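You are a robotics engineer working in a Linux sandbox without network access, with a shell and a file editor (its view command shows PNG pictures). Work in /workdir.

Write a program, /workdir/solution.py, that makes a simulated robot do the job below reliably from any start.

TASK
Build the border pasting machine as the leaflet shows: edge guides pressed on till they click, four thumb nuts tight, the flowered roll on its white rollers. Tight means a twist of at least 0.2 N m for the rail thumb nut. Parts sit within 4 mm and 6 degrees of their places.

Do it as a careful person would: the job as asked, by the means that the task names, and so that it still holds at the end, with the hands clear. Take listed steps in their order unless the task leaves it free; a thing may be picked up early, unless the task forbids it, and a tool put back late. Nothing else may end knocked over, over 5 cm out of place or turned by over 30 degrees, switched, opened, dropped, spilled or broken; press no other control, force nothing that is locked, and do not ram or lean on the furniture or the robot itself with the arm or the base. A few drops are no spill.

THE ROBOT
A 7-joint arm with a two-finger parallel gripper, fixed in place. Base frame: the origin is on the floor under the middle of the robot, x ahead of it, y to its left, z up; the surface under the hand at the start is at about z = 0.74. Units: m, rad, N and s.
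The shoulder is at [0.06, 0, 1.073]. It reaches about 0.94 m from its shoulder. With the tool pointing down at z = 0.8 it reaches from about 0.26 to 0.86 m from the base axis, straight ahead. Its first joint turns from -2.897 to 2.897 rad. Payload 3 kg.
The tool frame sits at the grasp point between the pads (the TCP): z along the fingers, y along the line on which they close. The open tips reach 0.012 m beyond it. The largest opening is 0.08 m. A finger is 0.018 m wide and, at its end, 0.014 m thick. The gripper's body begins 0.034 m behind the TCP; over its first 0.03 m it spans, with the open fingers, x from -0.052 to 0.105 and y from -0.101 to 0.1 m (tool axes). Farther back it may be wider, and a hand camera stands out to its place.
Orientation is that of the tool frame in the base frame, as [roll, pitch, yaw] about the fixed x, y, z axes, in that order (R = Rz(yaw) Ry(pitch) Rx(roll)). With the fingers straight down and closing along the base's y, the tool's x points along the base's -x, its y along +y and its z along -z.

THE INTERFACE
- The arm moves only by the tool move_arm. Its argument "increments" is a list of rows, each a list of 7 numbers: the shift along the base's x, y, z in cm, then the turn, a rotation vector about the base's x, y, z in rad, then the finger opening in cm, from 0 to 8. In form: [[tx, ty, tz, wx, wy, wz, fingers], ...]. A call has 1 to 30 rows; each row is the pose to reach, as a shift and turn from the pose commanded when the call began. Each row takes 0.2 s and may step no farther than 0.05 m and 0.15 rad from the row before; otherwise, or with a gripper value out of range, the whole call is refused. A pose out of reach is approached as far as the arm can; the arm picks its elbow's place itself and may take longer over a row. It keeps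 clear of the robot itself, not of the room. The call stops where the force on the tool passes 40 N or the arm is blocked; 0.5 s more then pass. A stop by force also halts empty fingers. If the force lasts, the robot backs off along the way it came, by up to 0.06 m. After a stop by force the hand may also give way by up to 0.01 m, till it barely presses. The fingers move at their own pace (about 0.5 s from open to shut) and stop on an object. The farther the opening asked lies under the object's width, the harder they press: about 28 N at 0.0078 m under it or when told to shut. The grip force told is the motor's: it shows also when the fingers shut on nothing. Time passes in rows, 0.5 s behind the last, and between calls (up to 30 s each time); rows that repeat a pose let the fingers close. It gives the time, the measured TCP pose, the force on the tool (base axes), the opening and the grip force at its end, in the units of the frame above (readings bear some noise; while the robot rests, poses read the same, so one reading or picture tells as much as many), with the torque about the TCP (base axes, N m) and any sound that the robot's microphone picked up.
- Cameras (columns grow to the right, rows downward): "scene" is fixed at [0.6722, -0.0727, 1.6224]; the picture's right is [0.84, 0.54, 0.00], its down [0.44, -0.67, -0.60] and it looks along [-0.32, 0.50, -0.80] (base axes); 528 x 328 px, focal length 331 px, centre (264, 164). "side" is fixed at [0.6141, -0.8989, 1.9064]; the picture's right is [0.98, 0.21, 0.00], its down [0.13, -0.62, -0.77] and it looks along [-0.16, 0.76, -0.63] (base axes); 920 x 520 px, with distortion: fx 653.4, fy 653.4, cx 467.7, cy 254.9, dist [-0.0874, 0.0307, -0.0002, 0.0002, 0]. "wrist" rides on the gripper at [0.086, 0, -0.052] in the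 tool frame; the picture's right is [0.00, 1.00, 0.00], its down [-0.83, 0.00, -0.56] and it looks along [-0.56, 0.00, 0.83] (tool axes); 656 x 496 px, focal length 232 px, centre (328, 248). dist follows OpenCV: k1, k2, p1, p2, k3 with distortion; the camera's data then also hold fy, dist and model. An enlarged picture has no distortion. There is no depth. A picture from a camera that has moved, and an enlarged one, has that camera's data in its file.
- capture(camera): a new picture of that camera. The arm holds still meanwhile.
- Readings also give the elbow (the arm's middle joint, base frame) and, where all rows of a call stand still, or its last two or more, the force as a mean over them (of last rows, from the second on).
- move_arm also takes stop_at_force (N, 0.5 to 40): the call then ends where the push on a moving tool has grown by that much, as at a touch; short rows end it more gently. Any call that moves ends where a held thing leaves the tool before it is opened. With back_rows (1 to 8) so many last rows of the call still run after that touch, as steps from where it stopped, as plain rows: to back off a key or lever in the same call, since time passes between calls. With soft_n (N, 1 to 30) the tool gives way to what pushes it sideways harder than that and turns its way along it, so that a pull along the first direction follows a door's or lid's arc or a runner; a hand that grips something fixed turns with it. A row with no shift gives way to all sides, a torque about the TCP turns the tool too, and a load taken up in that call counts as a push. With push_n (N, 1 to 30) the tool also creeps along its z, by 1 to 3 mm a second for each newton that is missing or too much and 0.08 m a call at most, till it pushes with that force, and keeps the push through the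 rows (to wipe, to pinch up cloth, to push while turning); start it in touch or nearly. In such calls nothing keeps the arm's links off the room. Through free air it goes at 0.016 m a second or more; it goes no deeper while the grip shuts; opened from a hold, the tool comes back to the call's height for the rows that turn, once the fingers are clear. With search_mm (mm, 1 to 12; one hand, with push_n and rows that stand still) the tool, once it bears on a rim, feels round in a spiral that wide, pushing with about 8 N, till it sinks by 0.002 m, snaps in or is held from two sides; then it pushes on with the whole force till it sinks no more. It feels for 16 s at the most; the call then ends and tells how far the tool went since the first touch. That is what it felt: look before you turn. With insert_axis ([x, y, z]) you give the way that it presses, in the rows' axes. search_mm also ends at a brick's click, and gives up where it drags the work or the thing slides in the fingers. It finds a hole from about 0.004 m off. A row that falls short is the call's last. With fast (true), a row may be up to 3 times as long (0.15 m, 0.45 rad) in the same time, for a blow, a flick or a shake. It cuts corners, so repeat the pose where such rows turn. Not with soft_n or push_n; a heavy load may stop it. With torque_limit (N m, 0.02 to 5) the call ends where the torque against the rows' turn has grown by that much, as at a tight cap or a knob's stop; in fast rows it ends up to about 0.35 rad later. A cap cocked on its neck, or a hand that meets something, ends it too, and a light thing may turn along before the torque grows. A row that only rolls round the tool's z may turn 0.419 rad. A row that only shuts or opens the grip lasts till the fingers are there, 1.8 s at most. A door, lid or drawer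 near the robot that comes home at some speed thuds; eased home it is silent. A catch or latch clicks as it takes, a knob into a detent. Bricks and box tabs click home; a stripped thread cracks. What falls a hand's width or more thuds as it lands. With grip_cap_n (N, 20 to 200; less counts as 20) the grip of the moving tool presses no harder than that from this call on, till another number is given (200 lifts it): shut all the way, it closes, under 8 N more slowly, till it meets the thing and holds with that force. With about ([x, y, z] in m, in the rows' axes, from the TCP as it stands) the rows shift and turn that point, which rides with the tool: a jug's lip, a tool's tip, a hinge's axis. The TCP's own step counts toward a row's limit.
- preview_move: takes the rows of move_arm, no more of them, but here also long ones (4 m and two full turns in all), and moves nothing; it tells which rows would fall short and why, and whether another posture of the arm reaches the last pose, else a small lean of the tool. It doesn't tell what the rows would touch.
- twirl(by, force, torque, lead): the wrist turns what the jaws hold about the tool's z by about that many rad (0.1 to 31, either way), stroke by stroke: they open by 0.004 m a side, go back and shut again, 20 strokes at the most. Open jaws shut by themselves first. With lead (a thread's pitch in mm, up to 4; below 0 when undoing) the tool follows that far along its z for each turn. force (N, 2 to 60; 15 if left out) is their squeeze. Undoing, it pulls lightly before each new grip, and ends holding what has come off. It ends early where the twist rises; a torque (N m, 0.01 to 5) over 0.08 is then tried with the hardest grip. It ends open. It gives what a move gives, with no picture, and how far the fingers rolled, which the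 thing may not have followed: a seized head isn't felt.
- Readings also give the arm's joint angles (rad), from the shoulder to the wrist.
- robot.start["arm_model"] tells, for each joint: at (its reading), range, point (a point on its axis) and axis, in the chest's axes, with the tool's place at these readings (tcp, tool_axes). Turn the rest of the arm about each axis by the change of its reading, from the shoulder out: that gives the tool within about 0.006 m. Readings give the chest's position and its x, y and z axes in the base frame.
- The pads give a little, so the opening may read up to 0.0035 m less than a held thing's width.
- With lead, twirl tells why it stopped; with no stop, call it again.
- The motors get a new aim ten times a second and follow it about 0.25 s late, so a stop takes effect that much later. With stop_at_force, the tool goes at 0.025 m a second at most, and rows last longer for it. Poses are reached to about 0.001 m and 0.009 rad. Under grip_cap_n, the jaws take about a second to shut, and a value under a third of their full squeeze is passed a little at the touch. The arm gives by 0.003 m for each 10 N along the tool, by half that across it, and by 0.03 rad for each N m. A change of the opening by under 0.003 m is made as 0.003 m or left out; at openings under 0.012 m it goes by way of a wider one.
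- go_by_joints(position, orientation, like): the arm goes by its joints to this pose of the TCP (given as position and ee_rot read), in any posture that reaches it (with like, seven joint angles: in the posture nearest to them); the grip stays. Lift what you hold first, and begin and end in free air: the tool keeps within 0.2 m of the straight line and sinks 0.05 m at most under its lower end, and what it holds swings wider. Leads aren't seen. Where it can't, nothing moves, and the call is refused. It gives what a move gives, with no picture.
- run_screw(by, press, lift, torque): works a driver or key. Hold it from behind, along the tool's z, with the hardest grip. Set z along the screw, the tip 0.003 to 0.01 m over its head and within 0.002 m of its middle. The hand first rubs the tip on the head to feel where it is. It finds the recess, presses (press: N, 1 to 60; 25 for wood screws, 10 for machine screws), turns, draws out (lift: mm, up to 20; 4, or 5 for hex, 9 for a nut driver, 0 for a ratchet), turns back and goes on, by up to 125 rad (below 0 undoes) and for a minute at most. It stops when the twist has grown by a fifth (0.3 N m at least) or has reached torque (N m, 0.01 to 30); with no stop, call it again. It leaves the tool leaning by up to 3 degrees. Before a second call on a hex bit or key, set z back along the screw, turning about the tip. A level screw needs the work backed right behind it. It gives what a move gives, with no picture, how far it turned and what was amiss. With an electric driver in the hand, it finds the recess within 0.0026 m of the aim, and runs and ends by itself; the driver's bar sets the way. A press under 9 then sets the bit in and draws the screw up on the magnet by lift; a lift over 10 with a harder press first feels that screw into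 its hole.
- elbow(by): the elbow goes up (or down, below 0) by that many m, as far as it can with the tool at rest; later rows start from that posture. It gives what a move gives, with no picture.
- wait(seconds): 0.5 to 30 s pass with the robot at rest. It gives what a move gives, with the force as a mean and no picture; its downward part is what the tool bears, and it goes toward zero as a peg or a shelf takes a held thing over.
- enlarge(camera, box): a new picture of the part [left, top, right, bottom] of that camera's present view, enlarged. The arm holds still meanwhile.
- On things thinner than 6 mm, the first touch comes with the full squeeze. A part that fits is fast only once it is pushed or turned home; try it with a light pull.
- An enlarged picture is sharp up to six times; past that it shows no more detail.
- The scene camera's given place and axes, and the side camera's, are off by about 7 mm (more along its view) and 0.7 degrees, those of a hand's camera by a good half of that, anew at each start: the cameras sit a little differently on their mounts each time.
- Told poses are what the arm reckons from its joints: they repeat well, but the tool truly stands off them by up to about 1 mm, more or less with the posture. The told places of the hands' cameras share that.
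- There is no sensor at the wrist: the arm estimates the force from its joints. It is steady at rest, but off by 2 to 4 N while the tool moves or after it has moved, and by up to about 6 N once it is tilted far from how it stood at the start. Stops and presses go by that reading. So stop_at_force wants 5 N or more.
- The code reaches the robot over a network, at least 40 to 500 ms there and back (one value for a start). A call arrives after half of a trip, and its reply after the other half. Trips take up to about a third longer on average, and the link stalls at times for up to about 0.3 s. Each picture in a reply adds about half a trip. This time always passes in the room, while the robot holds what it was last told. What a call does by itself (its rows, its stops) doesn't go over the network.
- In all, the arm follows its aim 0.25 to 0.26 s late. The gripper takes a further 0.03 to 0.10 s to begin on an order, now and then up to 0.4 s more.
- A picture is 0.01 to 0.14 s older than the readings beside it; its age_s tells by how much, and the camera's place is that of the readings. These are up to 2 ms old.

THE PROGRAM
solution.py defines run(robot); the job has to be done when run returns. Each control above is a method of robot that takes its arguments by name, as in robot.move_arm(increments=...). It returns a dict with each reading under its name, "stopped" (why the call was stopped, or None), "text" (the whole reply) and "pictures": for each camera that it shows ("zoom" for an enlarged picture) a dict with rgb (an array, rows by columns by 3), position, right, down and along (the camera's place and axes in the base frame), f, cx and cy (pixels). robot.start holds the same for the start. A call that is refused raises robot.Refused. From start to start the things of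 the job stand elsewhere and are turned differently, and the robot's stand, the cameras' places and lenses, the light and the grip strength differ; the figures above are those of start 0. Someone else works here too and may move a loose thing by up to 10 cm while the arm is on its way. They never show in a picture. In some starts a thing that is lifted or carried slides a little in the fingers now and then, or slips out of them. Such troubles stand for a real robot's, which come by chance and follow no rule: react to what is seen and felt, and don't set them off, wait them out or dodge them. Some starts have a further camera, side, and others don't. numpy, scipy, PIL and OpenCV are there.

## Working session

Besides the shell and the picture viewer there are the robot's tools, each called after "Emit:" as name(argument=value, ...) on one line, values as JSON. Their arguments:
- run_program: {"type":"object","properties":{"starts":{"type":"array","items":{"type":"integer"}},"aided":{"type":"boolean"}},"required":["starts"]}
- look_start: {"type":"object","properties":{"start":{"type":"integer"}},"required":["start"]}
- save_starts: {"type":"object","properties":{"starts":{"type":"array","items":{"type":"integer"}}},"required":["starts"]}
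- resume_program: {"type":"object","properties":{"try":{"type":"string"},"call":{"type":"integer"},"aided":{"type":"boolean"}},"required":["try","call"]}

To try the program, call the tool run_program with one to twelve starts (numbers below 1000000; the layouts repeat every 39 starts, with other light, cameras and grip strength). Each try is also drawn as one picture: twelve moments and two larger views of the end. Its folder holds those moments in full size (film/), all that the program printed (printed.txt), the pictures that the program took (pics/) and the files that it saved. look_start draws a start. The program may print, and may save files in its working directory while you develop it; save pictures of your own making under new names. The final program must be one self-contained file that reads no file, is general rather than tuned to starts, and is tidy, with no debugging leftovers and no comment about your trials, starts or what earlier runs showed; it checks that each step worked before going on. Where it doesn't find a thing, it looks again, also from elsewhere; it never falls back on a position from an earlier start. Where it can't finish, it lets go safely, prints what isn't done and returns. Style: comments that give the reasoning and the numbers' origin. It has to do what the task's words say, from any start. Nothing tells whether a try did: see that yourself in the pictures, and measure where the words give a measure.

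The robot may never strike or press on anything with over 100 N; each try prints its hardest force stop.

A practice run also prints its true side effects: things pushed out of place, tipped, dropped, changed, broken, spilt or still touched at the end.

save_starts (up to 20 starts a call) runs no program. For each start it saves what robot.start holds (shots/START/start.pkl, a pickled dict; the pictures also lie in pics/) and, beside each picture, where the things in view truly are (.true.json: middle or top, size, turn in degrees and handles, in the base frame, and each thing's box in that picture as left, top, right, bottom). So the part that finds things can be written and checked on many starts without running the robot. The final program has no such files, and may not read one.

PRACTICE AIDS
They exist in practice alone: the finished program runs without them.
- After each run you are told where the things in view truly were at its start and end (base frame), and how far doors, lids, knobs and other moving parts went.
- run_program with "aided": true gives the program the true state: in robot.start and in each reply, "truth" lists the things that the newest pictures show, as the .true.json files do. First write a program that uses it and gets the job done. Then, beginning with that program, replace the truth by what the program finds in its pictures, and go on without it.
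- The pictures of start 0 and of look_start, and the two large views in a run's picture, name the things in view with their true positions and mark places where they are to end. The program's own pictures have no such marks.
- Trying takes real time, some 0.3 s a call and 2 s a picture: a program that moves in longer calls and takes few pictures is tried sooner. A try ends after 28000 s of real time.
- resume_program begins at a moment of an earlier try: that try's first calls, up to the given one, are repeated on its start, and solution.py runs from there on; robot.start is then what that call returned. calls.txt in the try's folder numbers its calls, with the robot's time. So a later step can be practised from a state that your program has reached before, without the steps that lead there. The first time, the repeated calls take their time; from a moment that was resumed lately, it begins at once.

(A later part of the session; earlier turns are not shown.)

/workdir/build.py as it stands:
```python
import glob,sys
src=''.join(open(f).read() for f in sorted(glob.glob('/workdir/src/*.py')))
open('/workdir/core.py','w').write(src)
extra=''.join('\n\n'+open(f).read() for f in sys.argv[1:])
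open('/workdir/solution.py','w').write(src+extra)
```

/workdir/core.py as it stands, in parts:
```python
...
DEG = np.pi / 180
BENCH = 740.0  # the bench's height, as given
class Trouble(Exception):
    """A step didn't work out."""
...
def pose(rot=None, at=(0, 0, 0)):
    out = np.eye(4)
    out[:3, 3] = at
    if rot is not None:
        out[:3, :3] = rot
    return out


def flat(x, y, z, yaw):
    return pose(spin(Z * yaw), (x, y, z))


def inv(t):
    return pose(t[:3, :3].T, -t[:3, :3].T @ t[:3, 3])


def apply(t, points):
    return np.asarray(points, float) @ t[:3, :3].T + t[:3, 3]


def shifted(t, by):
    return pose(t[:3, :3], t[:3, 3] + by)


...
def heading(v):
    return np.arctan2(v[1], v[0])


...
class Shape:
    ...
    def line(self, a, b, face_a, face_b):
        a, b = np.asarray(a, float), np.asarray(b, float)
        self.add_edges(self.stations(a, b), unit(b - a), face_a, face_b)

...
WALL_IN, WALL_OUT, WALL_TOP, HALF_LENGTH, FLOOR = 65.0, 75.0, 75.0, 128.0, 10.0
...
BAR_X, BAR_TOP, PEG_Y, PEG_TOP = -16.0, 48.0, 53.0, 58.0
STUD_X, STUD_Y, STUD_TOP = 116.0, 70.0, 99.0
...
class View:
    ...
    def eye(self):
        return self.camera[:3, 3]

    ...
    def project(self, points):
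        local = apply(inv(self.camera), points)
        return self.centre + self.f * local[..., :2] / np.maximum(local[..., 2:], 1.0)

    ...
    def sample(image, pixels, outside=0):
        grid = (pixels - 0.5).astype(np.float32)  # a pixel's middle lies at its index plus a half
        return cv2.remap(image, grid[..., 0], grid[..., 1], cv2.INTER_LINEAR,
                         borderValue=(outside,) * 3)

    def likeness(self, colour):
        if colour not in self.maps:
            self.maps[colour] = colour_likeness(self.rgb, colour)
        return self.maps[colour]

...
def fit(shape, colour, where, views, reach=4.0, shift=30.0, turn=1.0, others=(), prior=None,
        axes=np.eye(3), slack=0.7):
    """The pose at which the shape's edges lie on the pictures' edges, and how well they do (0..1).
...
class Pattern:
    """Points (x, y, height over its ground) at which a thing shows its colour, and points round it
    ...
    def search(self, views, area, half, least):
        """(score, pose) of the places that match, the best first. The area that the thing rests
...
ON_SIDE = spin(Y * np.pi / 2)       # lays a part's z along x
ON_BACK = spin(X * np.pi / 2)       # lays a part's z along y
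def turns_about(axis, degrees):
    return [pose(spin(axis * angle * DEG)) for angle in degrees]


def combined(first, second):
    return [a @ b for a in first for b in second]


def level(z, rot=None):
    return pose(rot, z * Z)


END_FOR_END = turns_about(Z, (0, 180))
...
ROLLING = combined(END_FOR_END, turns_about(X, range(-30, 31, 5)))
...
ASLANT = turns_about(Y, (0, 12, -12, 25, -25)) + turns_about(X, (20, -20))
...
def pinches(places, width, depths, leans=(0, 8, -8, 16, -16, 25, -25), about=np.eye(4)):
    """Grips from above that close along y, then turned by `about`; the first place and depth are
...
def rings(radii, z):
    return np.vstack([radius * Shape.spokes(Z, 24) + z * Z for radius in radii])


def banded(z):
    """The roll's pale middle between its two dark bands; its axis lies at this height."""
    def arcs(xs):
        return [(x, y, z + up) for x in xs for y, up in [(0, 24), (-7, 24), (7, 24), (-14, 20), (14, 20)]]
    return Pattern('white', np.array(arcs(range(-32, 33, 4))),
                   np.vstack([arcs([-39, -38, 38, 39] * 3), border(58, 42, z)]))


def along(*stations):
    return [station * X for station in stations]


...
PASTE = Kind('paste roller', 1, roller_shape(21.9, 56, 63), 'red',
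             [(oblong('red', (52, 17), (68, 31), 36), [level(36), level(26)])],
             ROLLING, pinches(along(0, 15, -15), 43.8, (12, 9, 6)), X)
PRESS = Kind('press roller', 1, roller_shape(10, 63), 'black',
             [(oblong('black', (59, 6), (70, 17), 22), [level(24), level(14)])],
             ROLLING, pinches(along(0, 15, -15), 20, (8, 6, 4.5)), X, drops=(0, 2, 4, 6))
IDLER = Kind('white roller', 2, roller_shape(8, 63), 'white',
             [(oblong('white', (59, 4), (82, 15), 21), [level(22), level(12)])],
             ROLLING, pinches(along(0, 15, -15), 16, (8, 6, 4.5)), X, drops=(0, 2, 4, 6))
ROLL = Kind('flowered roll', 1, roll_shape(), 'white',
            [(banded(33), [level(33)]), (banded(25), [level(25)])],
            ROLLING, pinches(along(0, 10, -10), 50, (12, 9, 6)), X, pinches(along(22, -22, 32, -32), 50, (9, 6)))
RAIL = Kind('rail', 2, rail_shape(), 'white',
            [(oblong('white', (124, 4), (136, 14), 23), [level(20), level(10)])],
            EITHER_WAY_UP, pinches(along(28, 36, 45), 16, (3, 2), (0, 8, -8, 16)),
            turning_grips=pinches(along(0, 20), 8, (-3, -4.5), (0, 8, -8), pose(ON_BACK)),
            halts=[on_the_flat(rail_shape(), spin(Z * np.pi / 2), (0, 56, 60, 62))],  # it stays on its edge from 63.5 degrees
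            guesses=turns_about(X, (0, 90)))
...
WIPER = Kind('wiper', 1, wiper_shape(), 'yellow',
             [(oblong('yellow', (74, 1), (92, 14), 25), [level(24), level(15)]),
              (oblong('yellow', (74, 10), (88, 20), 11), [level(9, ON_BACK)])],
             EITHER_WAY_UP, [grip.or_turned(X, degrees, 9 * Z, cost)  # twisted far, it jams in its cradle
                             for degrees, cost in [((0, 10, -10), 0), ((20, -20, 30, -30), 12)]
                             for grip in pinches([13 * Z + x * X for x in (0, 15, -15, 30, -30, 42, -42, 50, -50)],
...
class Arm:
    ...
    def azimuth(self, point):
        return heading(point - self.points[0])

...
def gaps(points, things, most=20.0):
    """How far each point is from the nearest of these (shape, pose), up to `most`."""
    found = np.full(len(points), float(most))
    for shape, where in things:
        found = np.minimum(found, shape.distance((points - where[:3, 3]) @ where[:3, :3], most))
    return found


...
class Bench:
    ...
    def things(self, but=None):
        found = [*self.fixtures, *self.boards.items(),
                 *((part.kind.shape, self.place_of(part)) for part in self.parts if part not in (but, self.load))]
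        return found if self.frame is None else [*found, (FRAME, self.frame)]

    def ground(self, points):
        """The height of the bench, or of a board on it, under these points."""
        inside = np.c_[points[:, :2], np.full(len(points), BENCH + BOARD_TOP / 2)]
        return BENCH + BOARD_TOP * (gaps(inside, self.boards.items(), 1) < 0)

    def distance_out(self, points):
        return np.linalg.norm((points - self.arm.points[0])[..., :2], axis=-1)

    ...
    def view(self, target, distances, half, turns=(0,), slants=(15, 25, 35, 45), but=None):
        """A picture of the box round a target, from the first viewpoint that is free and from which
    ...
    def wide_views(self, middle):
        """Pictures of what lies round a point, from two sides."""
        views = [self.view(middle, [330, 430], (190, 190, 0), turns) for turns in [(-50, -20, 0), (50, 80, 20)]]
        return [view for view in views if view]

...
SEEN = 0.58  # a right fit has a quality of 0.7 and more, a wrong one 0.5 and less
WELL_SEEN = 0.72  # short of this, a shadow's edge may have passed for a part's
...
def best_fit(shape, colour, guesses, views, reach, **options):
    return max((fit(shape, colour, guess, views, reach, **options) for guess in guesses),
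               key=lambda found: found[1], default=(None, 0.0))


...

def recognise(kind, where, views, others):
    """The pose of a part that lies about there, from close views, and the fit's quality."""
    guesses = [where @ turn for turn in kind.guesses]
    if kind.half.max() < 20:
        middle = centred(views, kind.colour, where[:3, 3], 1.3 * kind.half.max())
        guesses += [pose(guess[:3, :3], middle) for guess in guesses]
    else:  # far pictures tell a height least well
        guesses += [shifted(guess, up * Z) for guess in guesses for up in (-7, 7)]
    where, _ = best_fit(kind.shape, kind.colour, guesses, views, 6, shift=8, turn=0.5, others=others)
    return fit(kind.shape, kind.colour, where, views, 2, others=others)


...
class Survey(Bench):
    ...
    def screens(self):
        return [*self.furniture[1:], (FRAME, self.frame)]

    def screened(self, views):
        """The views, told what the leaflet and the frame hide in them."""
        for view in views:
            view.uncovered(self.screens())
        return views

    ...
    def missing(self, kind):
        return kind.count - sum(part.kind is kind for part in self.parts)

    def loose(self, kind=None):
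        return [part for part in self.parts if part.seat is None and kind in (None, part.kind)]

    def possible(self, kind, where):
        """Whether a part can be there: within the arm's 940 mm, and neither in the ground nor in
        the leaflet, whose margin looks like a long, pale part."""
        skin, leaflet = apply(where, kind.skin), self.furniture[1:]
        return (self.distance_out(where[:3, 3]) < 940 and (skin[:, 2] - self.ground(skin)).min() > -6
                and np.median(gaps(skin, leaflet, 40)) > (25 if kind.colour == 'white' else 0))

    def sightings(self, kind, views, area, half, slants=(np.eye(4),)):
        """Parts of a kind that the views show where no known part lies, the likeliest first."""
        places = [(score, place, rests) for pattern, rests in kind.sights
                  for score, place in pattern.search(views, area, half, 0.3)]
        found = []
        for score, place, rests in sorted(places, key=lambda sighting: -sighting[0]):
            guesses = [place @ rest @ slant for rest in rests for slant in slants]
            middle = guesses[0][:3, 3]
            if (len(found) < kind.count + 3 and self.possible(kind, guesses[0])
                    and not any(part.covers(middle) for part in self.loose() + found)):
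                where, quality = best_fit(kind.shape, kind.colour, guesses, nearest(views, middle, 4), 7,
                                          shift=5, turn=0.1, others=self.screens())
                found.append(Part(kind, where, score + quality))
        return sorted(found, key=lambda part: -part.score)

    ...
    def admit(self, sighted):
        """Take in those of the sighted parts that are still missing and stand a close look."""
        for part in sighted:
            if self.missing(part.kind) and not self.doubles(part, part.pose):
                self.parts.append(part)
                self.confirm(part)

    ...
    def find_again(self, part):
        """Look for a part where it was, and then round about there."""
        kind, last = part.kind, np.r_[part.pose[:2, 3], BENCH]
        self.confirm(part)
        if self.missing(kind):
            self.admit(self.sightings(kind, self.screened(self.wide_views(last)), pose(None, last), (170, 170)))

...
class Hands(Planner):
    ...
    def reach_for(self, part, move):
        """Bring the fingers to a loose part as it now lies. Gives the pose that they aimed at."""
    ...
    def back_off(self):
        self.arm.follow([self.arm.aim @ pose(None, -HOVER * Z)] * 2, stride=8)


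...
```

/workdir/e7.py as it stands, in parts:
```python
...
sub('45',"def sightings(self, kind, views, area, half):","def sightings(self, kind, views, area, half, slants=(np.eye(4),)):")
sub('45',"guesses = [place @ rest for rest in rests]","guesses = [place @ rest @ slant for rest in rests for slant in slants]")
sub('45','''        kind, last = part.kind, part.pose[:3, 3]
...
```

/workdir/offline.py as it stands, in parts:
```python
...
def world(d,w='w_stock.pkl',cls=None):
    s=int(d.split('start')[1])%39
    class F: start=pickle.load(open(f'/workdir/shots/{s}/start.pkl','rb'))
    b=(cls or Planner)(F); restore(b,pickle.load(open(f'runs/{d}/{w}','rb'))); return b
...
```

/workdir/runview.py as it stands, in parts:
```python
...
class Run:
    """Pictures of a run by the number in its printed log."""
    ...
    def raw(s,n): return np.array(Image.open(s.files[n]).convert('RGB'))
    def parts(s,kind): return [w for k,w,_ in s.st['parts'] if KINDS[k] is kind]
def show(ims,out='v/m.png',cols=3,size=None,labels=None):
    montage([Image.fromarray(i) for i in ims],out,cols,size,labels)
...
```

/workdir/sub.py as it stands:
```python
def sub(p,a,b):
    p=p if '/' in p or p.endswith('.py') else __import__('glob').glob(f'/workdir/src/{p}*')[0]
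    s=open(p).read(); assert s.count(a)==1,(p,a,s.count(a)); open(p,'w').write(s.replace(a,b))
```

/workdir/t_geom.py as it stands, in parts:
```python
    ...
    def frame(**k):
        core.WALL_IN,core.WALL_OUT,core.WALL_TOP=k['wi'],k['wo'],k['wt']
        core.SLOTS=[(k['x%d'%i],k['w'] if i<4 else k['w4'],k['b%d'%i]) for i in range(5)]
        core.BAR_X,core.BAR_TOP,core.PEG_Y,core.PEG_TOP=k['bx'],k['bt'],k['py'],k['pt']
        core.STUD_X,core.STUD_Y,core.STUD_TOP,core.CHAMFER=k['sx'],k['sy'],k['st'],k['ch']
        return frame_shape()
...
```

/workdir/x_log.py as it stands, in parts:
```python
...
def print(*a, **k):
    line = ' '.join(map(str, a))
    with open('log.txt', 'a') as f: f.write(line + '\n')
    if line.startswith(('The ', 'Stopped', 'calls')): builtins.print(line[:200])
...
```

```bash
cd /workdir && echo "n=1 recognise, q>0.5:"; grep -h "fit recognise" runs/0{35,36,37,39,41}*/log.txt | awk '$5=="n=1"{print $3,$6}' | sort | uniq -c | head -20; echo "white n=2 between .5 and .76:"; grep -H "fit recognise white" runs/0{28,29,30,35,36,37,39,41}*/log.txt | awk '{q=substr($7,3)+0; if(q>0.55&&q<0.74) print substr($1,6,13),$5,$6,$7}' | tr '\n' ';'; echo; echo 042; grep -H "fit recognise white" runs/042*/log.txt | awk '{q=substr($7,3)+0; if(q>0.57&&q<0.72) print substr($1,6,13),$5,$6,$7}' | tr '\n' ';'
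cat > t_43.py <<'E'
from offline import *
R=Run('042_start43'); b=world('042_start43','w_fail1.pkl',Job)
print([n for n in R.files if 226<n<375])
for ns in ([237,241],[n for n in R.files if 248<n<273],[n for n in R.files if 355<n<363]):
    ns=[min(R.files,key=lambda k:abs(k-n)) for n in ns]
    for scr in (0,1):
        views=[R(n) for n in ns]
        if scr: b.screened(views)
        f=PASTE.sights[0][0].search(views,flat(367,587,BENCH,0),(60,60),0.0)[:2]
        print(ns,scr,[(round(s,2),w[:2,3].round(),round(np.degrees(heading(w[:3,0]))),b.possible(PASTE,w@level(36))) for s,w in f])
show([R.raw(min(R.files,key=lambda k:abs(k-n))) for n in (237,241,244,247)],cols=4,size=(492,372))
E
timeout 200 python -u t_43.py
```

```text
n=1 recognise, q>0.5:
      1 white q=0.62
      1 white q=0.65
white n=2 between .5 and .76:
028_start49/l pic57 n=2 q=0.71;028_start49/l pic63 n=2 q=0.70;028_start73/l pic57 n=2 q=0.71;028_start73/l pic63 n=2 q=0.70;029_start77/l pic58 n=2 q=0.71;030_start59/l pic75 n=2 q=0.73;030_start59/l pic622 n=2 q=0.73;035_start153/ pic606 n=2 q=0.72;035_start153/ pic644 n=2 q=0.72;035_start153/ pic682 n=2 q=0.71;035_start153/ pic734 n=1 q=0.65;035_start79/l pic63 n=2 q=0.72;035_start89/l pic119 n=2 q=0.70;035_start89/l pic321 n=2 q=0.64;035_start89/l pic566 n=2 q=0.72;035_start89/l pic587 n=1 q=0.62;035_start89/l pic740 n=2 q=0.69;035_start90/l pic609 n=2 q=0.73;036_start67/l pic71 n=2 q=0.70;036_start67/l pic77 n=2 q=0.70;036_start67/l pic373 n=2 q=0.70;037_start110/ pic58 n=2 q=0.73;037_start110/ pic70 n=2 q=0.73;037_start70/l pic63 n=2 q=0.72;037_start76/l pic57 n=2 q=0.73;039_start109/ pic57 n=2 q=0.72;039_start109/ pic63 n=2 q=0.71;039_start128/ pic57 n=2 q=0.72;039_start128/ pic63 n=2 q=0.71;039_start155/ pic57 n=2 q=0.71;039_start155/ pic63 n=2 q=0.72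;039_start81/l pic52 n=2 q=0.73;039_start81/l pic70 n=2 q=0.73;
042
042_start117/ pic1844 n=2 q=0.66;042_start117/ pic1952 n=2 q=0.60;042_start117/ pic2581 n=2 q=0.59;042_start43/l pic1274 n=2 q=0.61;042_start43/l pic1636 n=2 q=0.70;042_start43/l pic1793 n=2 q=0.63;042_start43/l pic1868 n=2 q=0.58;042_start44/l pic251 n=2 q=0.59;042_start44/l pic1915 n=2 q=0.64;042_start44/l pic2134 n=2 q=0.62;042_start45/l pic1489 n=1 q=0.62;042_start45/l pic1977 n=2 q=0.61;042_start45/l pic1990 n=2 q=0.68;042_start45/l pic1999 n=2 q=0.69;042_start46/l pic217 n=2 q=0.67;042_start47/l pic793 n=2 q=0.63;042_start47/l pic1204 n=2 q=0.64;042_start47/l pic1277 n=2 q=0.71;042_start47/l pic1290 n=2 q=0.62;042_start47/l pic1384 n=2 q=0.61;[231, 234, 238, 241, 244, 247, 250, 253, 256, 259, 262, 265, 268, 271, 274, 277, 280, 283, 286, 289, 292, 295, 298, 301, 304, 307, 310, 313, 316, 319, 322, 325, 328, 331, 334, 337, 340, 343, 346, 349, 352, 355, 358, 362, 366, 369, 372]
[238, 241] 0 [(np.float64(0.78), array([357., 537.]), 176, np.True_), (np.float64(0.0), array([353., 643.]), 8, np.True_)]
[238, 241] 1 [(np.float64(0.76), array([353., 537.]), 8, np.True_), (np.float64(0.0), array([395., 631.]), 172, np.True_)]
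[250, 253, 256, 259, 262, 265, 268, 271] 0 [(np.float64(0.65), array([353., 533.]), 172, np.True_), (np.float64(0.06), array([399., 593.]), 142, np.True_)]
[250, 253, 256, 259, 262, 265, 268, 271] 1 [(np.float64(0.68), array([349., 535.]), 0, np.True_), (np.float64(0.14), array([397., 589.]), 126, np.True_)]
[358, 362] 0 [(np.float64(0.78), array([355., 545.]), 11, np.True_), (np.float64(0.0), array([333., 639.]), 119, np.True_)]
[358, 362] 1 [(np.float64(0.83), array([355., 545.]), 11, np.True_), (np.float64(0.0), array([333., 639.]), 119, np.True_)]
```

View /workdir/v/m.png

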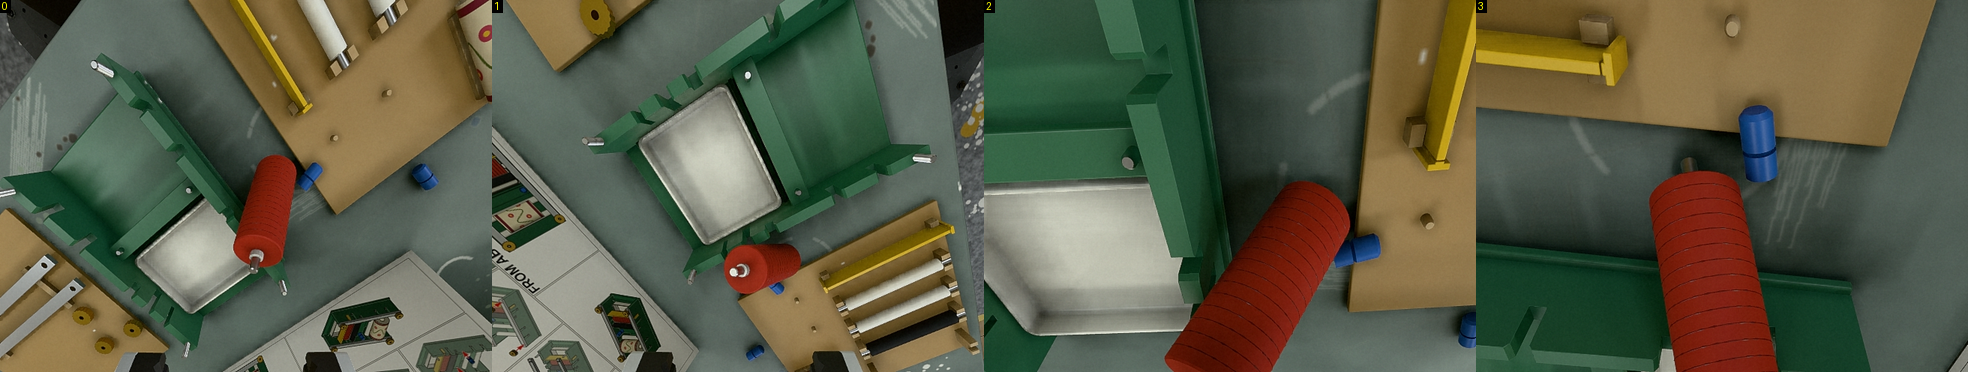

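```bash
cd /workdir && cp -r src src_bak11 && cat > e8.py <<'E'
from sub import sub
sub('28',"ASLANT = turns_about(Y, (0, 12, -12, 25, -25)) + turns_about(X, (20, -20))","ASLANT = turns_about(Y, range(-52, 53, 13)) + turns_about(X, (20, -20))")
sub('28','''def overturned_nut():''','''def near_the_ends(stations, width, depths):
    """Grips on a long part whose middle can't be got at, or that leans steeply on something."""
    return pinches(along(*(side * x for x in stations for side in (1, -1))), width, depths, (0, 16, -16, 32, -32, 48, -48))


def overturned_nut():''')
sub('28',"ROLLING, pinches(along(0, 15, -15), 43.8, (12, 9, 6)), X)","ROLLING, pinches(along(0, 15, -15), 43.8, (12, 9, 6)), X, near_the_ends((25, 42), 43.8, (9, 6)))")
sub('28',"ROLLING, pinches(along(0, 15, -15), 20, (8, 6, 4.5)), X, drops=(0, 2, 4, 6))","ROLLING, pinches(along(0, 15, -15), 20, (8, 6, 4.5)), X, near_the_ends((32, 52), 20, (7, 4.5)),\n             drops=(0, 2, 4, 6))")
sub('28',"ROLLING, pinches(along(0, 15, -15), 16, (8, 6, 4.5)), X, drops=(0, 2, 4, 6))","ROLLING, pinches(along(0, 15, -15), 16, (8, 6, 4.5)), X, near_the_ends((32, 52), 16, (7, 4.5)),\n             drops=(0, 2, 4, 6))")
sub('28','''            [(banded(33), [level(33)]), (banded(25), [level(25)])],
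            ROLLING, pinches(along(0, 10, -10), 50, (12, 9, 6)), X, pinches(along(22, -22, 32, -32), 50, (9, 6)))''',
'''            [(banded(33), [level(33)]), (banded(25), [level(25)]),
             (Pattern('white', rings((13, 17, 21), 94), rings((45,), 94), period=0), [level(49, ON_SIDE)])],  # on its end
            combined(END_FOR_END, turns_about(X, range(0, 360, 5))), pinches(along(0, 10, -10), 50, (12, 9, 6)), X,
            near_the_ends((22, 32), 50, (9, 6)))''')
sub('28',"turning_grips=pinches(along(0, 20), 8, (-3, -4.5), (0, 8, -8), pose(ON_BACK)),","turning_grips=near_the_ends((70, 100), 16, (3,)) + pinches(along(0, 20), 8, (-3, -4.5), (0, 8, -8), pose(ON_BACK)),")
sub('28',"for y in (49.5, -49.5)], 3, (13, 10)))","for y in (49.5, -49.5)], 3, (13, 10)),\n              turning_grips=pinches([(x, 61.5, 12.5) for x in (0, 25, -25)], 3, (13, 10), about=flat(0, 0, 0, np.pi / 2)))")
sub('45','''        """Look for a part that has fallen onto the frame, where it may lie at any height and aslant."""
        views = self.wide_views(apply(self.frame, BAR_TOP * Z))
        sighted = [part for height in np.arange(10, STUD_TOP - 10, 15) for part in self.sightings(
            kind, views, shifted(self.frame, height * Z), (HALF_LENGTH + 60, WALL_OUT + 60), ASLANT)]
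        self.admit(sorted(sighted, key=lambda part: -part.score)[:5])
''','''        """Look for a part that has fallen on the frame, at any height and aslant, or close beside it."""
        views, half = self.wide_views(apply(self.frame, BAR_TOP * Z)), (HALF_LENGTH + 60, WALL_OUT + 60)
        sighted = [part for height in np.arange(10, STUD_TOP - 10, 15)
                   for part in self.sightings(kind, views, shifted(self.frame, height * Z), half, ASLANT)]
        self.admit(sorted(sighted, key=lambda part: -part.score)[:5])
        for side in (-1, 1):
            if self.missing(kind):  # the camera has to be beyond a wall to see its foot
                foot = apply(self.frame, (0, side * (WALL_OUT + 15), 0))
                turn = (heading(side * self.frame[:3, 1]) - self.arm.azimuth(foot) - np.pi) / DEG
                views = [self.view(foot, [260, 340], (190, 190, 0), [turn + aside], (12, 4)) for aside in (-50, 50)]
                self.admit(self.sightings(kind, self.screened([view for view in views if view]), self.frame, half))
''')
sub('45','''        """Whether a part can be there: within the arm's 940 mm, and neither in the ground nor in
        the leaflet, whose margin looks like a long, pale part."""
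        skin, leaflet = apply(where, kind.skin), self.furniture[1:]
        return (self.distance_out(where[:3, 3]) < 940 and (skin[:, 2] - self.ground(skin)).min() > -6
                and np.median(gaps(skin, leaflet, 40)) > (25 if kind.colour == 'white' else 0))''',
'''        """Whether a part can be there: within the arm's 940 mm, and not in the ground, nor in the
        leaflet or the cloth, whose margins look like long, pale parts."""
        skin, leaflet, pale = apply(where, kind.skin), self.furniture[1:], kind.colour == 'white'
        return (self.distance_out(where[:3, 3]) < 940 and (skin[:, 2] - self.ground(skin)).min() > -6
                and np.median(gaps(skin, leaflet, 40)) > 25 * pale
                and not (pale and np.median(gaps(skin, [(heap, np.eye(4)) for heap in self.heaps])) < 0))''')
sub('45',"if quality > SEEN and self.possible(kind, where)","if quality > (SEEN if len(views) > 1 else WELL_SEEN) and self.possible(kind, where)")
sub('60','''        tool = self.reach_for(part, move)
        self.failed += (tool,)  # should the part stay, another push is tried
''','''        tool, was = self.reach_for(part, move), part.pose
        self.failed += (tool,)  # should the part stay, another push is tried
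''')
sub('60','''        self.back_off()
        self.find_again(part)

    def catch''','''        self.back_off()
        self.find_again(part)
        if any(np.linalg.norm((other.pose - was)[:3, 3]) < 5 for other in self.loose(part.kind)):
            raise Trouble(f'the {part.kind.name} did not give way to a push')

    def catch''')
E
python e8.py && python build.py && cat > t_sf.py <<'E'
from offline import *
import time,sys
for d,w,k,n in [('042_start43','w_fail1.pkl',PASTE,355),('042_start117','w_fail3.pkl',PRESS,1310),('042_start117','w_2.pkl',WIPER,920),('042_start45','w_fail14.pkl',ROLL,2574),('042_start46','w_fail9.pkl',RAIL,1371),('042_start43','w_fail5.pkl',IDLER,1781)][int(sys.argv[1])::2]:
    R=Run(d); b=world(d,w,Job); b.parts=[p for p in b.parts if p.kind is not k or p.seat is not None]; t=time.time()
    ns=[m for m in R.files if m>n][:2]; views=[R(m) for m in ns]; half=(HALF_LENGTH + 60, WALL_OUT + 60)
    s=[p for h in np.arange(10,89,15) for p in b.sightings(k,views,shifted(b.frame,h*Z),half,ASLANT)]
    s0=b.sightings(k,b.screened(views),b.frame,half)
    f=lambda s:[(round(p.score,2),apply(inv(b.frame),p.pose[:3,3]).round().tolist(),(b.frame[:3,:3].T@p.pose[:3,0]).round(2).tolist(),round(recognise(k,p.pose,views,b.things()[1:])[1],2)) for p in sorted(s,key=lambda p:-p.score)[:3]]
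    print(d,k.name,ns,'%.0fs'%(time.time()-t),'\n  ',f(s),'\n   bench',f(s0),flush=True)
E
(OMP_NUM_THREADS=1 timeout 500 python -u t_sf.py 0 > a.txt 2>&1 &); OMP_NUM_THREADS=1 timeout 500 python -u t_sf.py 1; sleep 20; cat a.txt
```

```text
042_start117 press roller [1313, 1316] 11s 
   [(np.float64(1.2), [36.0, -110.0, 55.0], [-0.49, 0.83, 0.27], 0.59), (np.float64(1.14), [38.0, -107.0, 66.0], [-0.45, 0.82, 0.36], 0.59), (np.float64(1.07), [39.0, -107.0, 71.0], [-0.44, 0.81, 0.39], 0.59)] 
   bench [(np.float64(1.39), [33.0, -119.0, 29.0], [-0.54, 0.83, 0.16], 0.59), (np.float64(0.7), [167.0, 81.0, 16.0], [-0.86, 0.5, -0.01], 0.3), (np.float64(0.63), [170.0, 101.0, 13.0], [-0.64, 0.77, -0.02], 0.31)]
042_start45 flowered roll [2577, 2580] 16s 
   [(np.float64(1.77), [16.0, -126.0, 46.0], [0.01, -0.03, -1.0], 0.87), (np.float64(1.59), [16.0, -124.0, 48.0], [0.01, -0.02, -1.0], 0.88), (np.float64(0.92), [-106.0, -116.0, 133.0], [-0.08, 0.07, -0.99], 0.19)] 
   bench [(np.float64(1.76), [16.0, -127.0, 45.0], [0.01, -0.04, -1.0], 0.88), (np.float64(0.69), [-65.0, -29.0, 25.0], [0.97, 0.24, 0.04], 0.25), (np.float64(0.64), [-64.0, 22.0, 25.0], [0.94, 0.35, 0.04], 0.25)]
042_start43 white roller [1784, 1787] 16s 
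   [(np.float64(1.92), [-46.0, 0.0, 50.0], [0.0, 1.0, 0.0], 0.87), (np.float64(1.86), [-46.0, 0.0, 51.0], [0.0, 1.0, 0.0], 0.84), (np.float64(1.74), [-46.0, -2.0, 67.0], [0.0, 0.99, -0.16], 0.85)] 
   bench [(np.float64(1.88), [-45.0, 0.0, 31.0], [0.0, 1.0, 0.01], 0.85), (np.float64(1.32), [73.0, 0.0, 27.0], [-0.0, 1.0, 0.0], 0.35), (np.float64(1.3), [106.0, 0.0, 11.0], [-0.0, 1.0, -0.01], 0.81)]
042_start43 paste roller [358, 362] 6s 
   [(np.float64(1.21), [59.0, 105.0, 48.0], [-0.57, 0.52, -0.63], 0.4), (np.float64(1.09), [52.0, 99.0, 63.0], [-0.72, 0.36, 0.59], 0.38), (np.float64(1.07), [47.0, 98.0, 76.0], [-0.8, 0.18, 0.58], 0.42)] 
   bench [(np.float64(1.28), [65.0, 112.0, 23.0], [-0.87, 0.49, -0.09], 0.45)]
042_start117 wiper [923, 926] 8s 
   [(np.float64(0.84), [53.0, -112.0, 85.0], [0.94, 0.34, 0.08], 0.57), (np.float64(0.81), [68.0, -72.0, 36.0], [0.18, 0.97, 0.15], 0.41), (np.float64(0.81), [65.0, -90.0, 20.0], [0.18, 0.98, 0.0], 0.34)] 
   bench [(np.float64(0.7), [62.0, -93.0, 20.0], [0.11, 0.99, 0.08], 0.35)]
042_start46 rail [1375, 1378] 8s 
   [(np.float64(1.36), [-167.0, 23.0, 97.0], [-0.37, 0.93, -0.03], 0.83), (np.float64(1.27), [9.0, -69.0, 81.0], [1.0, -0.0, 0.0], 0.93), (np.float64(0.82), [-77.0, -21.0, 74.0], [-0.02, 1.0, -0.04], 0.5)] 
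   bench [(np.float64(1.23), [-16.0, -78.0, 10.0], [1.0, -0.01, -0.03], 0.62), (np.float64(1.18), [-75.0, 113.0, 6.0], [0.95, 0.32, -0.01], 0.79), (np.float64(1.06), [-94.0, -46.0, 35.0], [0.03, 1.0, 0.07], 0.27)]
```

```bash
cd /workdir && cat > e9.py <<'E'
from sub import sub
sub('28',"ASLANT = turns_about(Y, range(-52, 53, 13)) + turns_about(X, (20, -20))\n","")
sub('45','''def recognise(kind''','''def slanted(kind, views, colour_at):
    """The pose near this one, at any slant, in which most of a long part lies on its colour."""
    where, core = colour_at, kind.skin[::len(kind.skin) // 30] * (0.95, 0.6, 0.6)
    for step in (9, 3):  # in degrees and in mm
        turns = where @ np.array(combined(turns_about(Z, np.arange(-5, 6) * step), turns_about(Y, np.arange(-8, 9) * step)))
        shifts = step * np.array(list(itertools.product(range(-2, 3), repeat=3)))
        points = np.array([(apply(turn, core) + shifts[:, None]).reshape(-1, 3) for turn in turns])
        shown = np.prod([view.sample(view.likeness(kind.colour), view.project(points)) for view in views], axis=0)
        scores = shown.reshape(len(turns), len(shifts), -1).mean(2)
        i, j = np.unravel_index(scores.argmax(), scores.shape)
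        where = shifted(turns[i], shifts[j])
    return where


def recognise(kind''')
sub('45',"def slanted(kind, views, colour_at):","def slanted(kind, views, where):")
sub('45',"    where, core = colour_at, kind.skin","    core = kind.skin")
sub('45',"def sightings(self, kind, views, area, half, slants=(np.eye(4),)):","def sightings(self, kind, views, area, half, aslant=False):")
sub('45',"guesses = [place @ rest @ slant for rest in rests for slant in slants]","guesses = [place @ rest for rest in rests]")
sub('45','''                where, quality = best_fit(kind.shape, kind.colour, guesses, nearest''','''                if aslant:
                    guesses += [slanted(kind, views, guesses[0]) @ turn for turn in turns_about(X, (0, 25, -25))]
                where, quality = best_fit(kind.shape, kind.colour, guesses, nearest''')
sub('45',"half, ASLANT)]","half, aslant=True)]")
E
python e9.py && python build.py && sed -i 's/half,ASLANT/half,True/' t_sf.py && sed -i "s/('042_start43','w_fail5.pkl',IDLER,1781)\]/('042_start43','w_fail5.pkl',IDLER,1781),('042_start117','w_stock.pkl',TROUGH,288),('042_start46','w_stock.pkl',TROUGH,292),('042_start45','w_3.pkl',PRESS,710),('042_start47','w_2.pkl',WIPER,443),('042_start47','w_9.pkl',RAIL,1372),('042_start47','w_14.pkl',ROLL,1883),('042_start45','w_4.pkl',IDLER,903),('042_start46','w_8.pkl',RAIL,1204)]/; s/,'\\\\n   bench',f(s0)//; s/round(p.score,2)/round(float(p.score),2)/; s/\[:3\]\]/[:2]]/" t_sf.py && (OMP_NUM_THREADS=1 timeout 500 python -u t_sf.py 0 > a.txt 2>&1 &); OMP_NUM_THREADS=1 timeout 500 python -u t_sf.py 1; sleep 25; cat a.txt
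```

```text
042_start117 press roller [1313, 1316] 12s 
   [(1.26, [31.0, -118.0, 26.0], [-0.58, 0.81, 0.07], 0.64), (1.2, [33.0, -110.0, 47.0], [-0.55, 0.83, 0.14], 0.57)]
042_start45 flowered roll [2577, 2580] 18s 
   [(1.77, [16.0, -126.0, 46.0], [0.01, -0.03, -1.0], 0.88), (1.59, [16.0, -124.0, 48.0], [0.01, -0.02, -1.0], 0.88)]
042_start43 white roller [1784, 1787] 18s 
   [(1.91, [-45.0, 0.0, 50.0], [0.0, 1.0, 0.0], 0.85), (1.91, [-46.0, 0.0, 50.0], [0.0, 1.0, -0.0], 0.84)]
042_start46 trough [295, 298] 8s 
   [(1.5, [-54.0, 123.0, 71.0], [0.23, 0.91, -0.34], 0.72), (1.42, [-50.0, 129.0, 71.0], [0.18, 0.87, -0.47], 0.87)]
042_start47 wiper [446, 449] 7s 
   [(1.7, [-56.0, -11.0, 50.0], [-0.33, 0.85, -0.42], 0.9), (1.69, [-56.0, -11.0, 51.0], [-0.33, 0.85, -0.42], 0.9)]
042_start47 flowered roll [1887, 1890] 17s 
   [(1.58, [71.0, 41.0, 104.0], [0.36, 0.87, 0.32], 0.95), (1.15, [73.0, 51.0, 81.0], [0.24, 0.39, -0.89], 0.46)]
042_start46 rail [1208, 1211] 18s 
   [(1.37, [-187.0, 25.0, 72.0], [-0.34, 0.94, 0.02], 0.78), (1.36, [-99.0, -10.0, 62.0], [0.87, 0.47, 0.15], 0.79)]
042_start43 paste roller [358, 362] 5s 
   [(1.19, [64.0, 106.0, 38.0], [-0.81, 0.53, -0.24], 0.45), (1.15, [55.0, 109.0, 41.0], [-0.89, 0.44, 0.09], 0.37)]
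042_start117 wiper [923, 926] 10s 
   [(1.34, [64.0, -90.0, 61.0], [0.1, 0.69, 0.72], 0.86), (1.34, [64.0, -91.0, 60.0], [0.1, 0.69, 0.72], 0.87)]
042_start46 rail [1375, 1378] 20s 
   [(1.79, [-0.0, -69.0, 79.0], [1.0, -0.0, 0.0], 0.94), (1.73, [-0.0, -69.0, 80.0], [1.0, -0.0, 0.0], 0.93)]
042_start117 trough [291, 294] 10s 
   [(1.44, [-86.0, 127.0, 67.0], [0.63, 0.39, -0.67], 0.89), (1.29, [-100.0, 153.0, 70.0], [0.69, 0.38, -0.61], 0.52)]
042_start45 press roller [713, 716] 5s 
   [(1.47, [21.0, -45.0, 68.0], [-0.13, 0.76, -0.63], 0.73), (1.47, [21.0, -45.0, 67.0], [-0.13, 0.75, -0.65], 0.75)]
042_start47 rail [1375, 1378] 16s 
   [(1.86, [-59.0, 81.0, 76.0], [-1.0, 0.02, 0.07], 0.78), (1.82, [-50.0, 73.0, 91.0], [-1.0, 0.02, 0.08], 0.88)]
042_start45 white roller [907, 910] 11s 
   [(1.8, [-49.0, -6.0, 47.0], [-0.06, 0.91, -0.4], 0.87), (1.71, [-49.0, -6.0, 47.0], [-0.06, 0.91, -0.4], 0.85)]
```

```bash
cd /workdir && cat > t_sf2.py <<'E'
from offline import *
ims=[]
for d,w,k,n in [('042_start43','w_fail1.pkl',PASTE,355),('042_start117','w_fail3.pkl',PRESS,1310)]:
    R=Run(d); b=world(d,w,Job); ns=[m for m in R.files if m>n][:2]; views=[R(m) for m in ns]; half=(HALF_LENGTH + 60, WALL_OUT + 60)
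    raws=[R.raw(m).copy() for m in ns]
    for h in np.arange(10,89,15):
        for s,pl in k.sights[0][0].search(views,shifted(b.frame,h*Z),half,0.3)[:1]:
            g=pl@k.sights[0][1][0]; w2=slanted(k,views,g); w3,q=fit(k.shape,k.colour,w2,views,7,shift=5,turn=0.1,others=b.screens())
            L=lambda w:(apply(inv(b.frame),w[:3,3]).round().tolist(),(b.frame[:3,:3].T@w[:3,0]).round(2).tolist())
            print(h,round(s,2),L(g),L(w2),L(w3),round(q,2))
            for v,im in zip(views,raws):
                p=v.project(apply(w2,[(-60,0,0),(60,0,0)])).astype(int); cv2.line(im,tuple(p[0]),tuple(p[1]),(255,255,0),1)
    ims+=raws+[np.uint8(np.dstack([views[0].likeness(k.colour)]*3)*255)]
show(ims,cols=3,size=(600,454))
E
timeout 200 python -u t_sf2.py
```

```text
10 0.79 ([58.0, 105.0, 46.0], [-0.86, 0.51, 0.0]) ([35.0, 116.0, 49.0], [0.13, 0.53, -0.84]) ([28.0, 108.0, 57.0], [0.13, 0.47, -0.87]) 0.36
25 0.78 ([52.0, 101.0, 61.0], [-0.89, 0.45, 0.0]) ([35.0, 114.0, 52.0], [0.09, 0.54, -0.84]) ([32.0, 108.0, 56.0], [0.05, 0.49, -0.87]) 0.33
40 0.73 ([48.0, 97.0, 76.0], [-0.92, 0.39, 0.0]) ([40.0, 110.0, 55.0], [0.04, 0.58, -0.81]) ([35.0, 106.0, 60.0], [-0.01, 0.5, -0.86]) 0.37
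55 0.68 ([42.0, 95.0, 91.0], [-0.96, 0.26, 0.0]) ([55.0, 99.0, 67.0], [-0.5, -0.22, 0.84]) ([54.0, 92.0, 68.0], [-0.53, -0.19, 0.83]) 0.31
70 0.62 ([30.0, 99.0, 106.0], [-0.82, 0.57, 0.0]) ([39.0, 99.0, 82.0], [0.05, 0.49, -0.87]) ([38.0, 103.0, 69.0], [-0.11, 0.49, -0.87]) 0.41
85 0.55 ([28.0, 93.0, 121.0], [-0.78, 0.62, 0.0]) ([43.0, 95.0, 97.0], [0.21, 0.42, -0.88]) ([42.0, 95.0, 91.0], [0.14, 0.31, -0.94]) 0.37
10 0.65 ([32.0, -117.0, 34.0], [-0.58, 0.82, 0.0]) ([32.0, -110.0, 52.0], [-0.04, 0.5, 0.86]) ([38.0, -114.0, 53.0], [-0.13, 0.59, 0.8]) 0.47
25 0.62 ([34.0, -113.0, 49.0], [-0.58, 0.82, 0.0]) ([26.0, -116.0, 25.0], [0.01, 0.45, 0.89]) ([30.0, -117.0, 27.0], [-0.07, 0.55, 0.84]) 0.46
40 0.59 ([38.0, -111.0, 64.0], [-0.58, 0.82, 0.0]) ([33.0, -108.0, 52.0], [-0.04, 0.54, 0.84]) ([39.0, -112.0, 60.0], [-0.19, 0.64, 0.75]) 0.57
55 0.55 ([38.0, -105.0, 79.0], [-0.63, 0.78, 0.0]) ([33.0, -109.0, 55.0], [-0.08, 0.54, 0.84]) ([40.0, -112.0, 61.0], [-0.2, 0.65, 0.74]) 0.55
70 0.51 ([42.0, -103.0, 94.0], [-0.58, 0.82, 0.0]) ([33.0, -102.0, 70.0], [0.01, 0.45, 0.89]) ([36.0, -102.0, 71.0], [-0.02, 0.49, 0.87]) 0.44
85 0.48 ([46.0, -101.0, 109.0], [-0.58, 0.82, 0.0]) ([35.0, -96.0, 85.0], [0.01, 0.45, 0.89]) ([36.0, -94.0, 87.0], [0.02, 0.45, 0.89]) 0.47
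```

```bash
cd /workdir; ls; wc -l src/*.py solution.py
```

```text
a.txt
b.txt
base.py
boards0.npy
body.py
build.py
core.py
dbg.py
dev.py
devplan.py
devrun.py
digest.py
e1.py
e2.py
e3.py
e4.py
e5.py
e6.py
e7.py
e8.py
e9.py
he0.npy
offline.py
pics
runs
runview.py
shots
solution.py
src
src_bak10
src_bak11
src_bak5
src_bak6
src_bak7
src_bak8
src_bak9
start0
sub.py
t_192.py
t_231.py
t_231b.py
t_231c.py
t_40.py
t_43.py
t_52.py
t_64.py
t_64b.py
t_67.py
t_71.py
t_72.py
t_75.py
t_75b.py
t_a.py
t_ba.py
t_bench.py
t_board.py
t_board2.py
t_cal.py
t_cal2.py
t_cloth.py
t_cmp.py
t_col.py
t_dbg.py
t_det.py
t_f.py
t_fit.py
t_geom.py
t_grip.py
t_grip2.py
t_gs.py
t_lim.py
t_mk.py
t_pad.py
t_plan.py
t_rail.py
t_reach.py
t_roll.py
t_scene.py
t_sf.py
t_sf2.py
t_sh.py
t_slips.py
t_small.py
t_stats.py
t_stress.py
t_studs.py
t_top.py
t_truth.py
t_w.py
t_why.py
t_world.py
tools_montage.py
v
x_drop.py
x_log.py
x_nut.py
x_run.py
x_survey.py
x_try.py
x_wrap.py
   100 src/00_head.py
   145 src/10_shapes.py
   127 src/15_kit.py
    37 src/18_colour.py
   185 src/20_vision.py
    74 src/25_search.py
   227 src/28_kinds.py
   172 src/30_arm.py
    91 src/35_camera.py
   161 src/40_bench.py
   266 src/45_stock.py
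   264 src/50_plan.py
   230 src/60_handle.py
   280 src/70_job.py
  2359 solution.py
  4718 total
```

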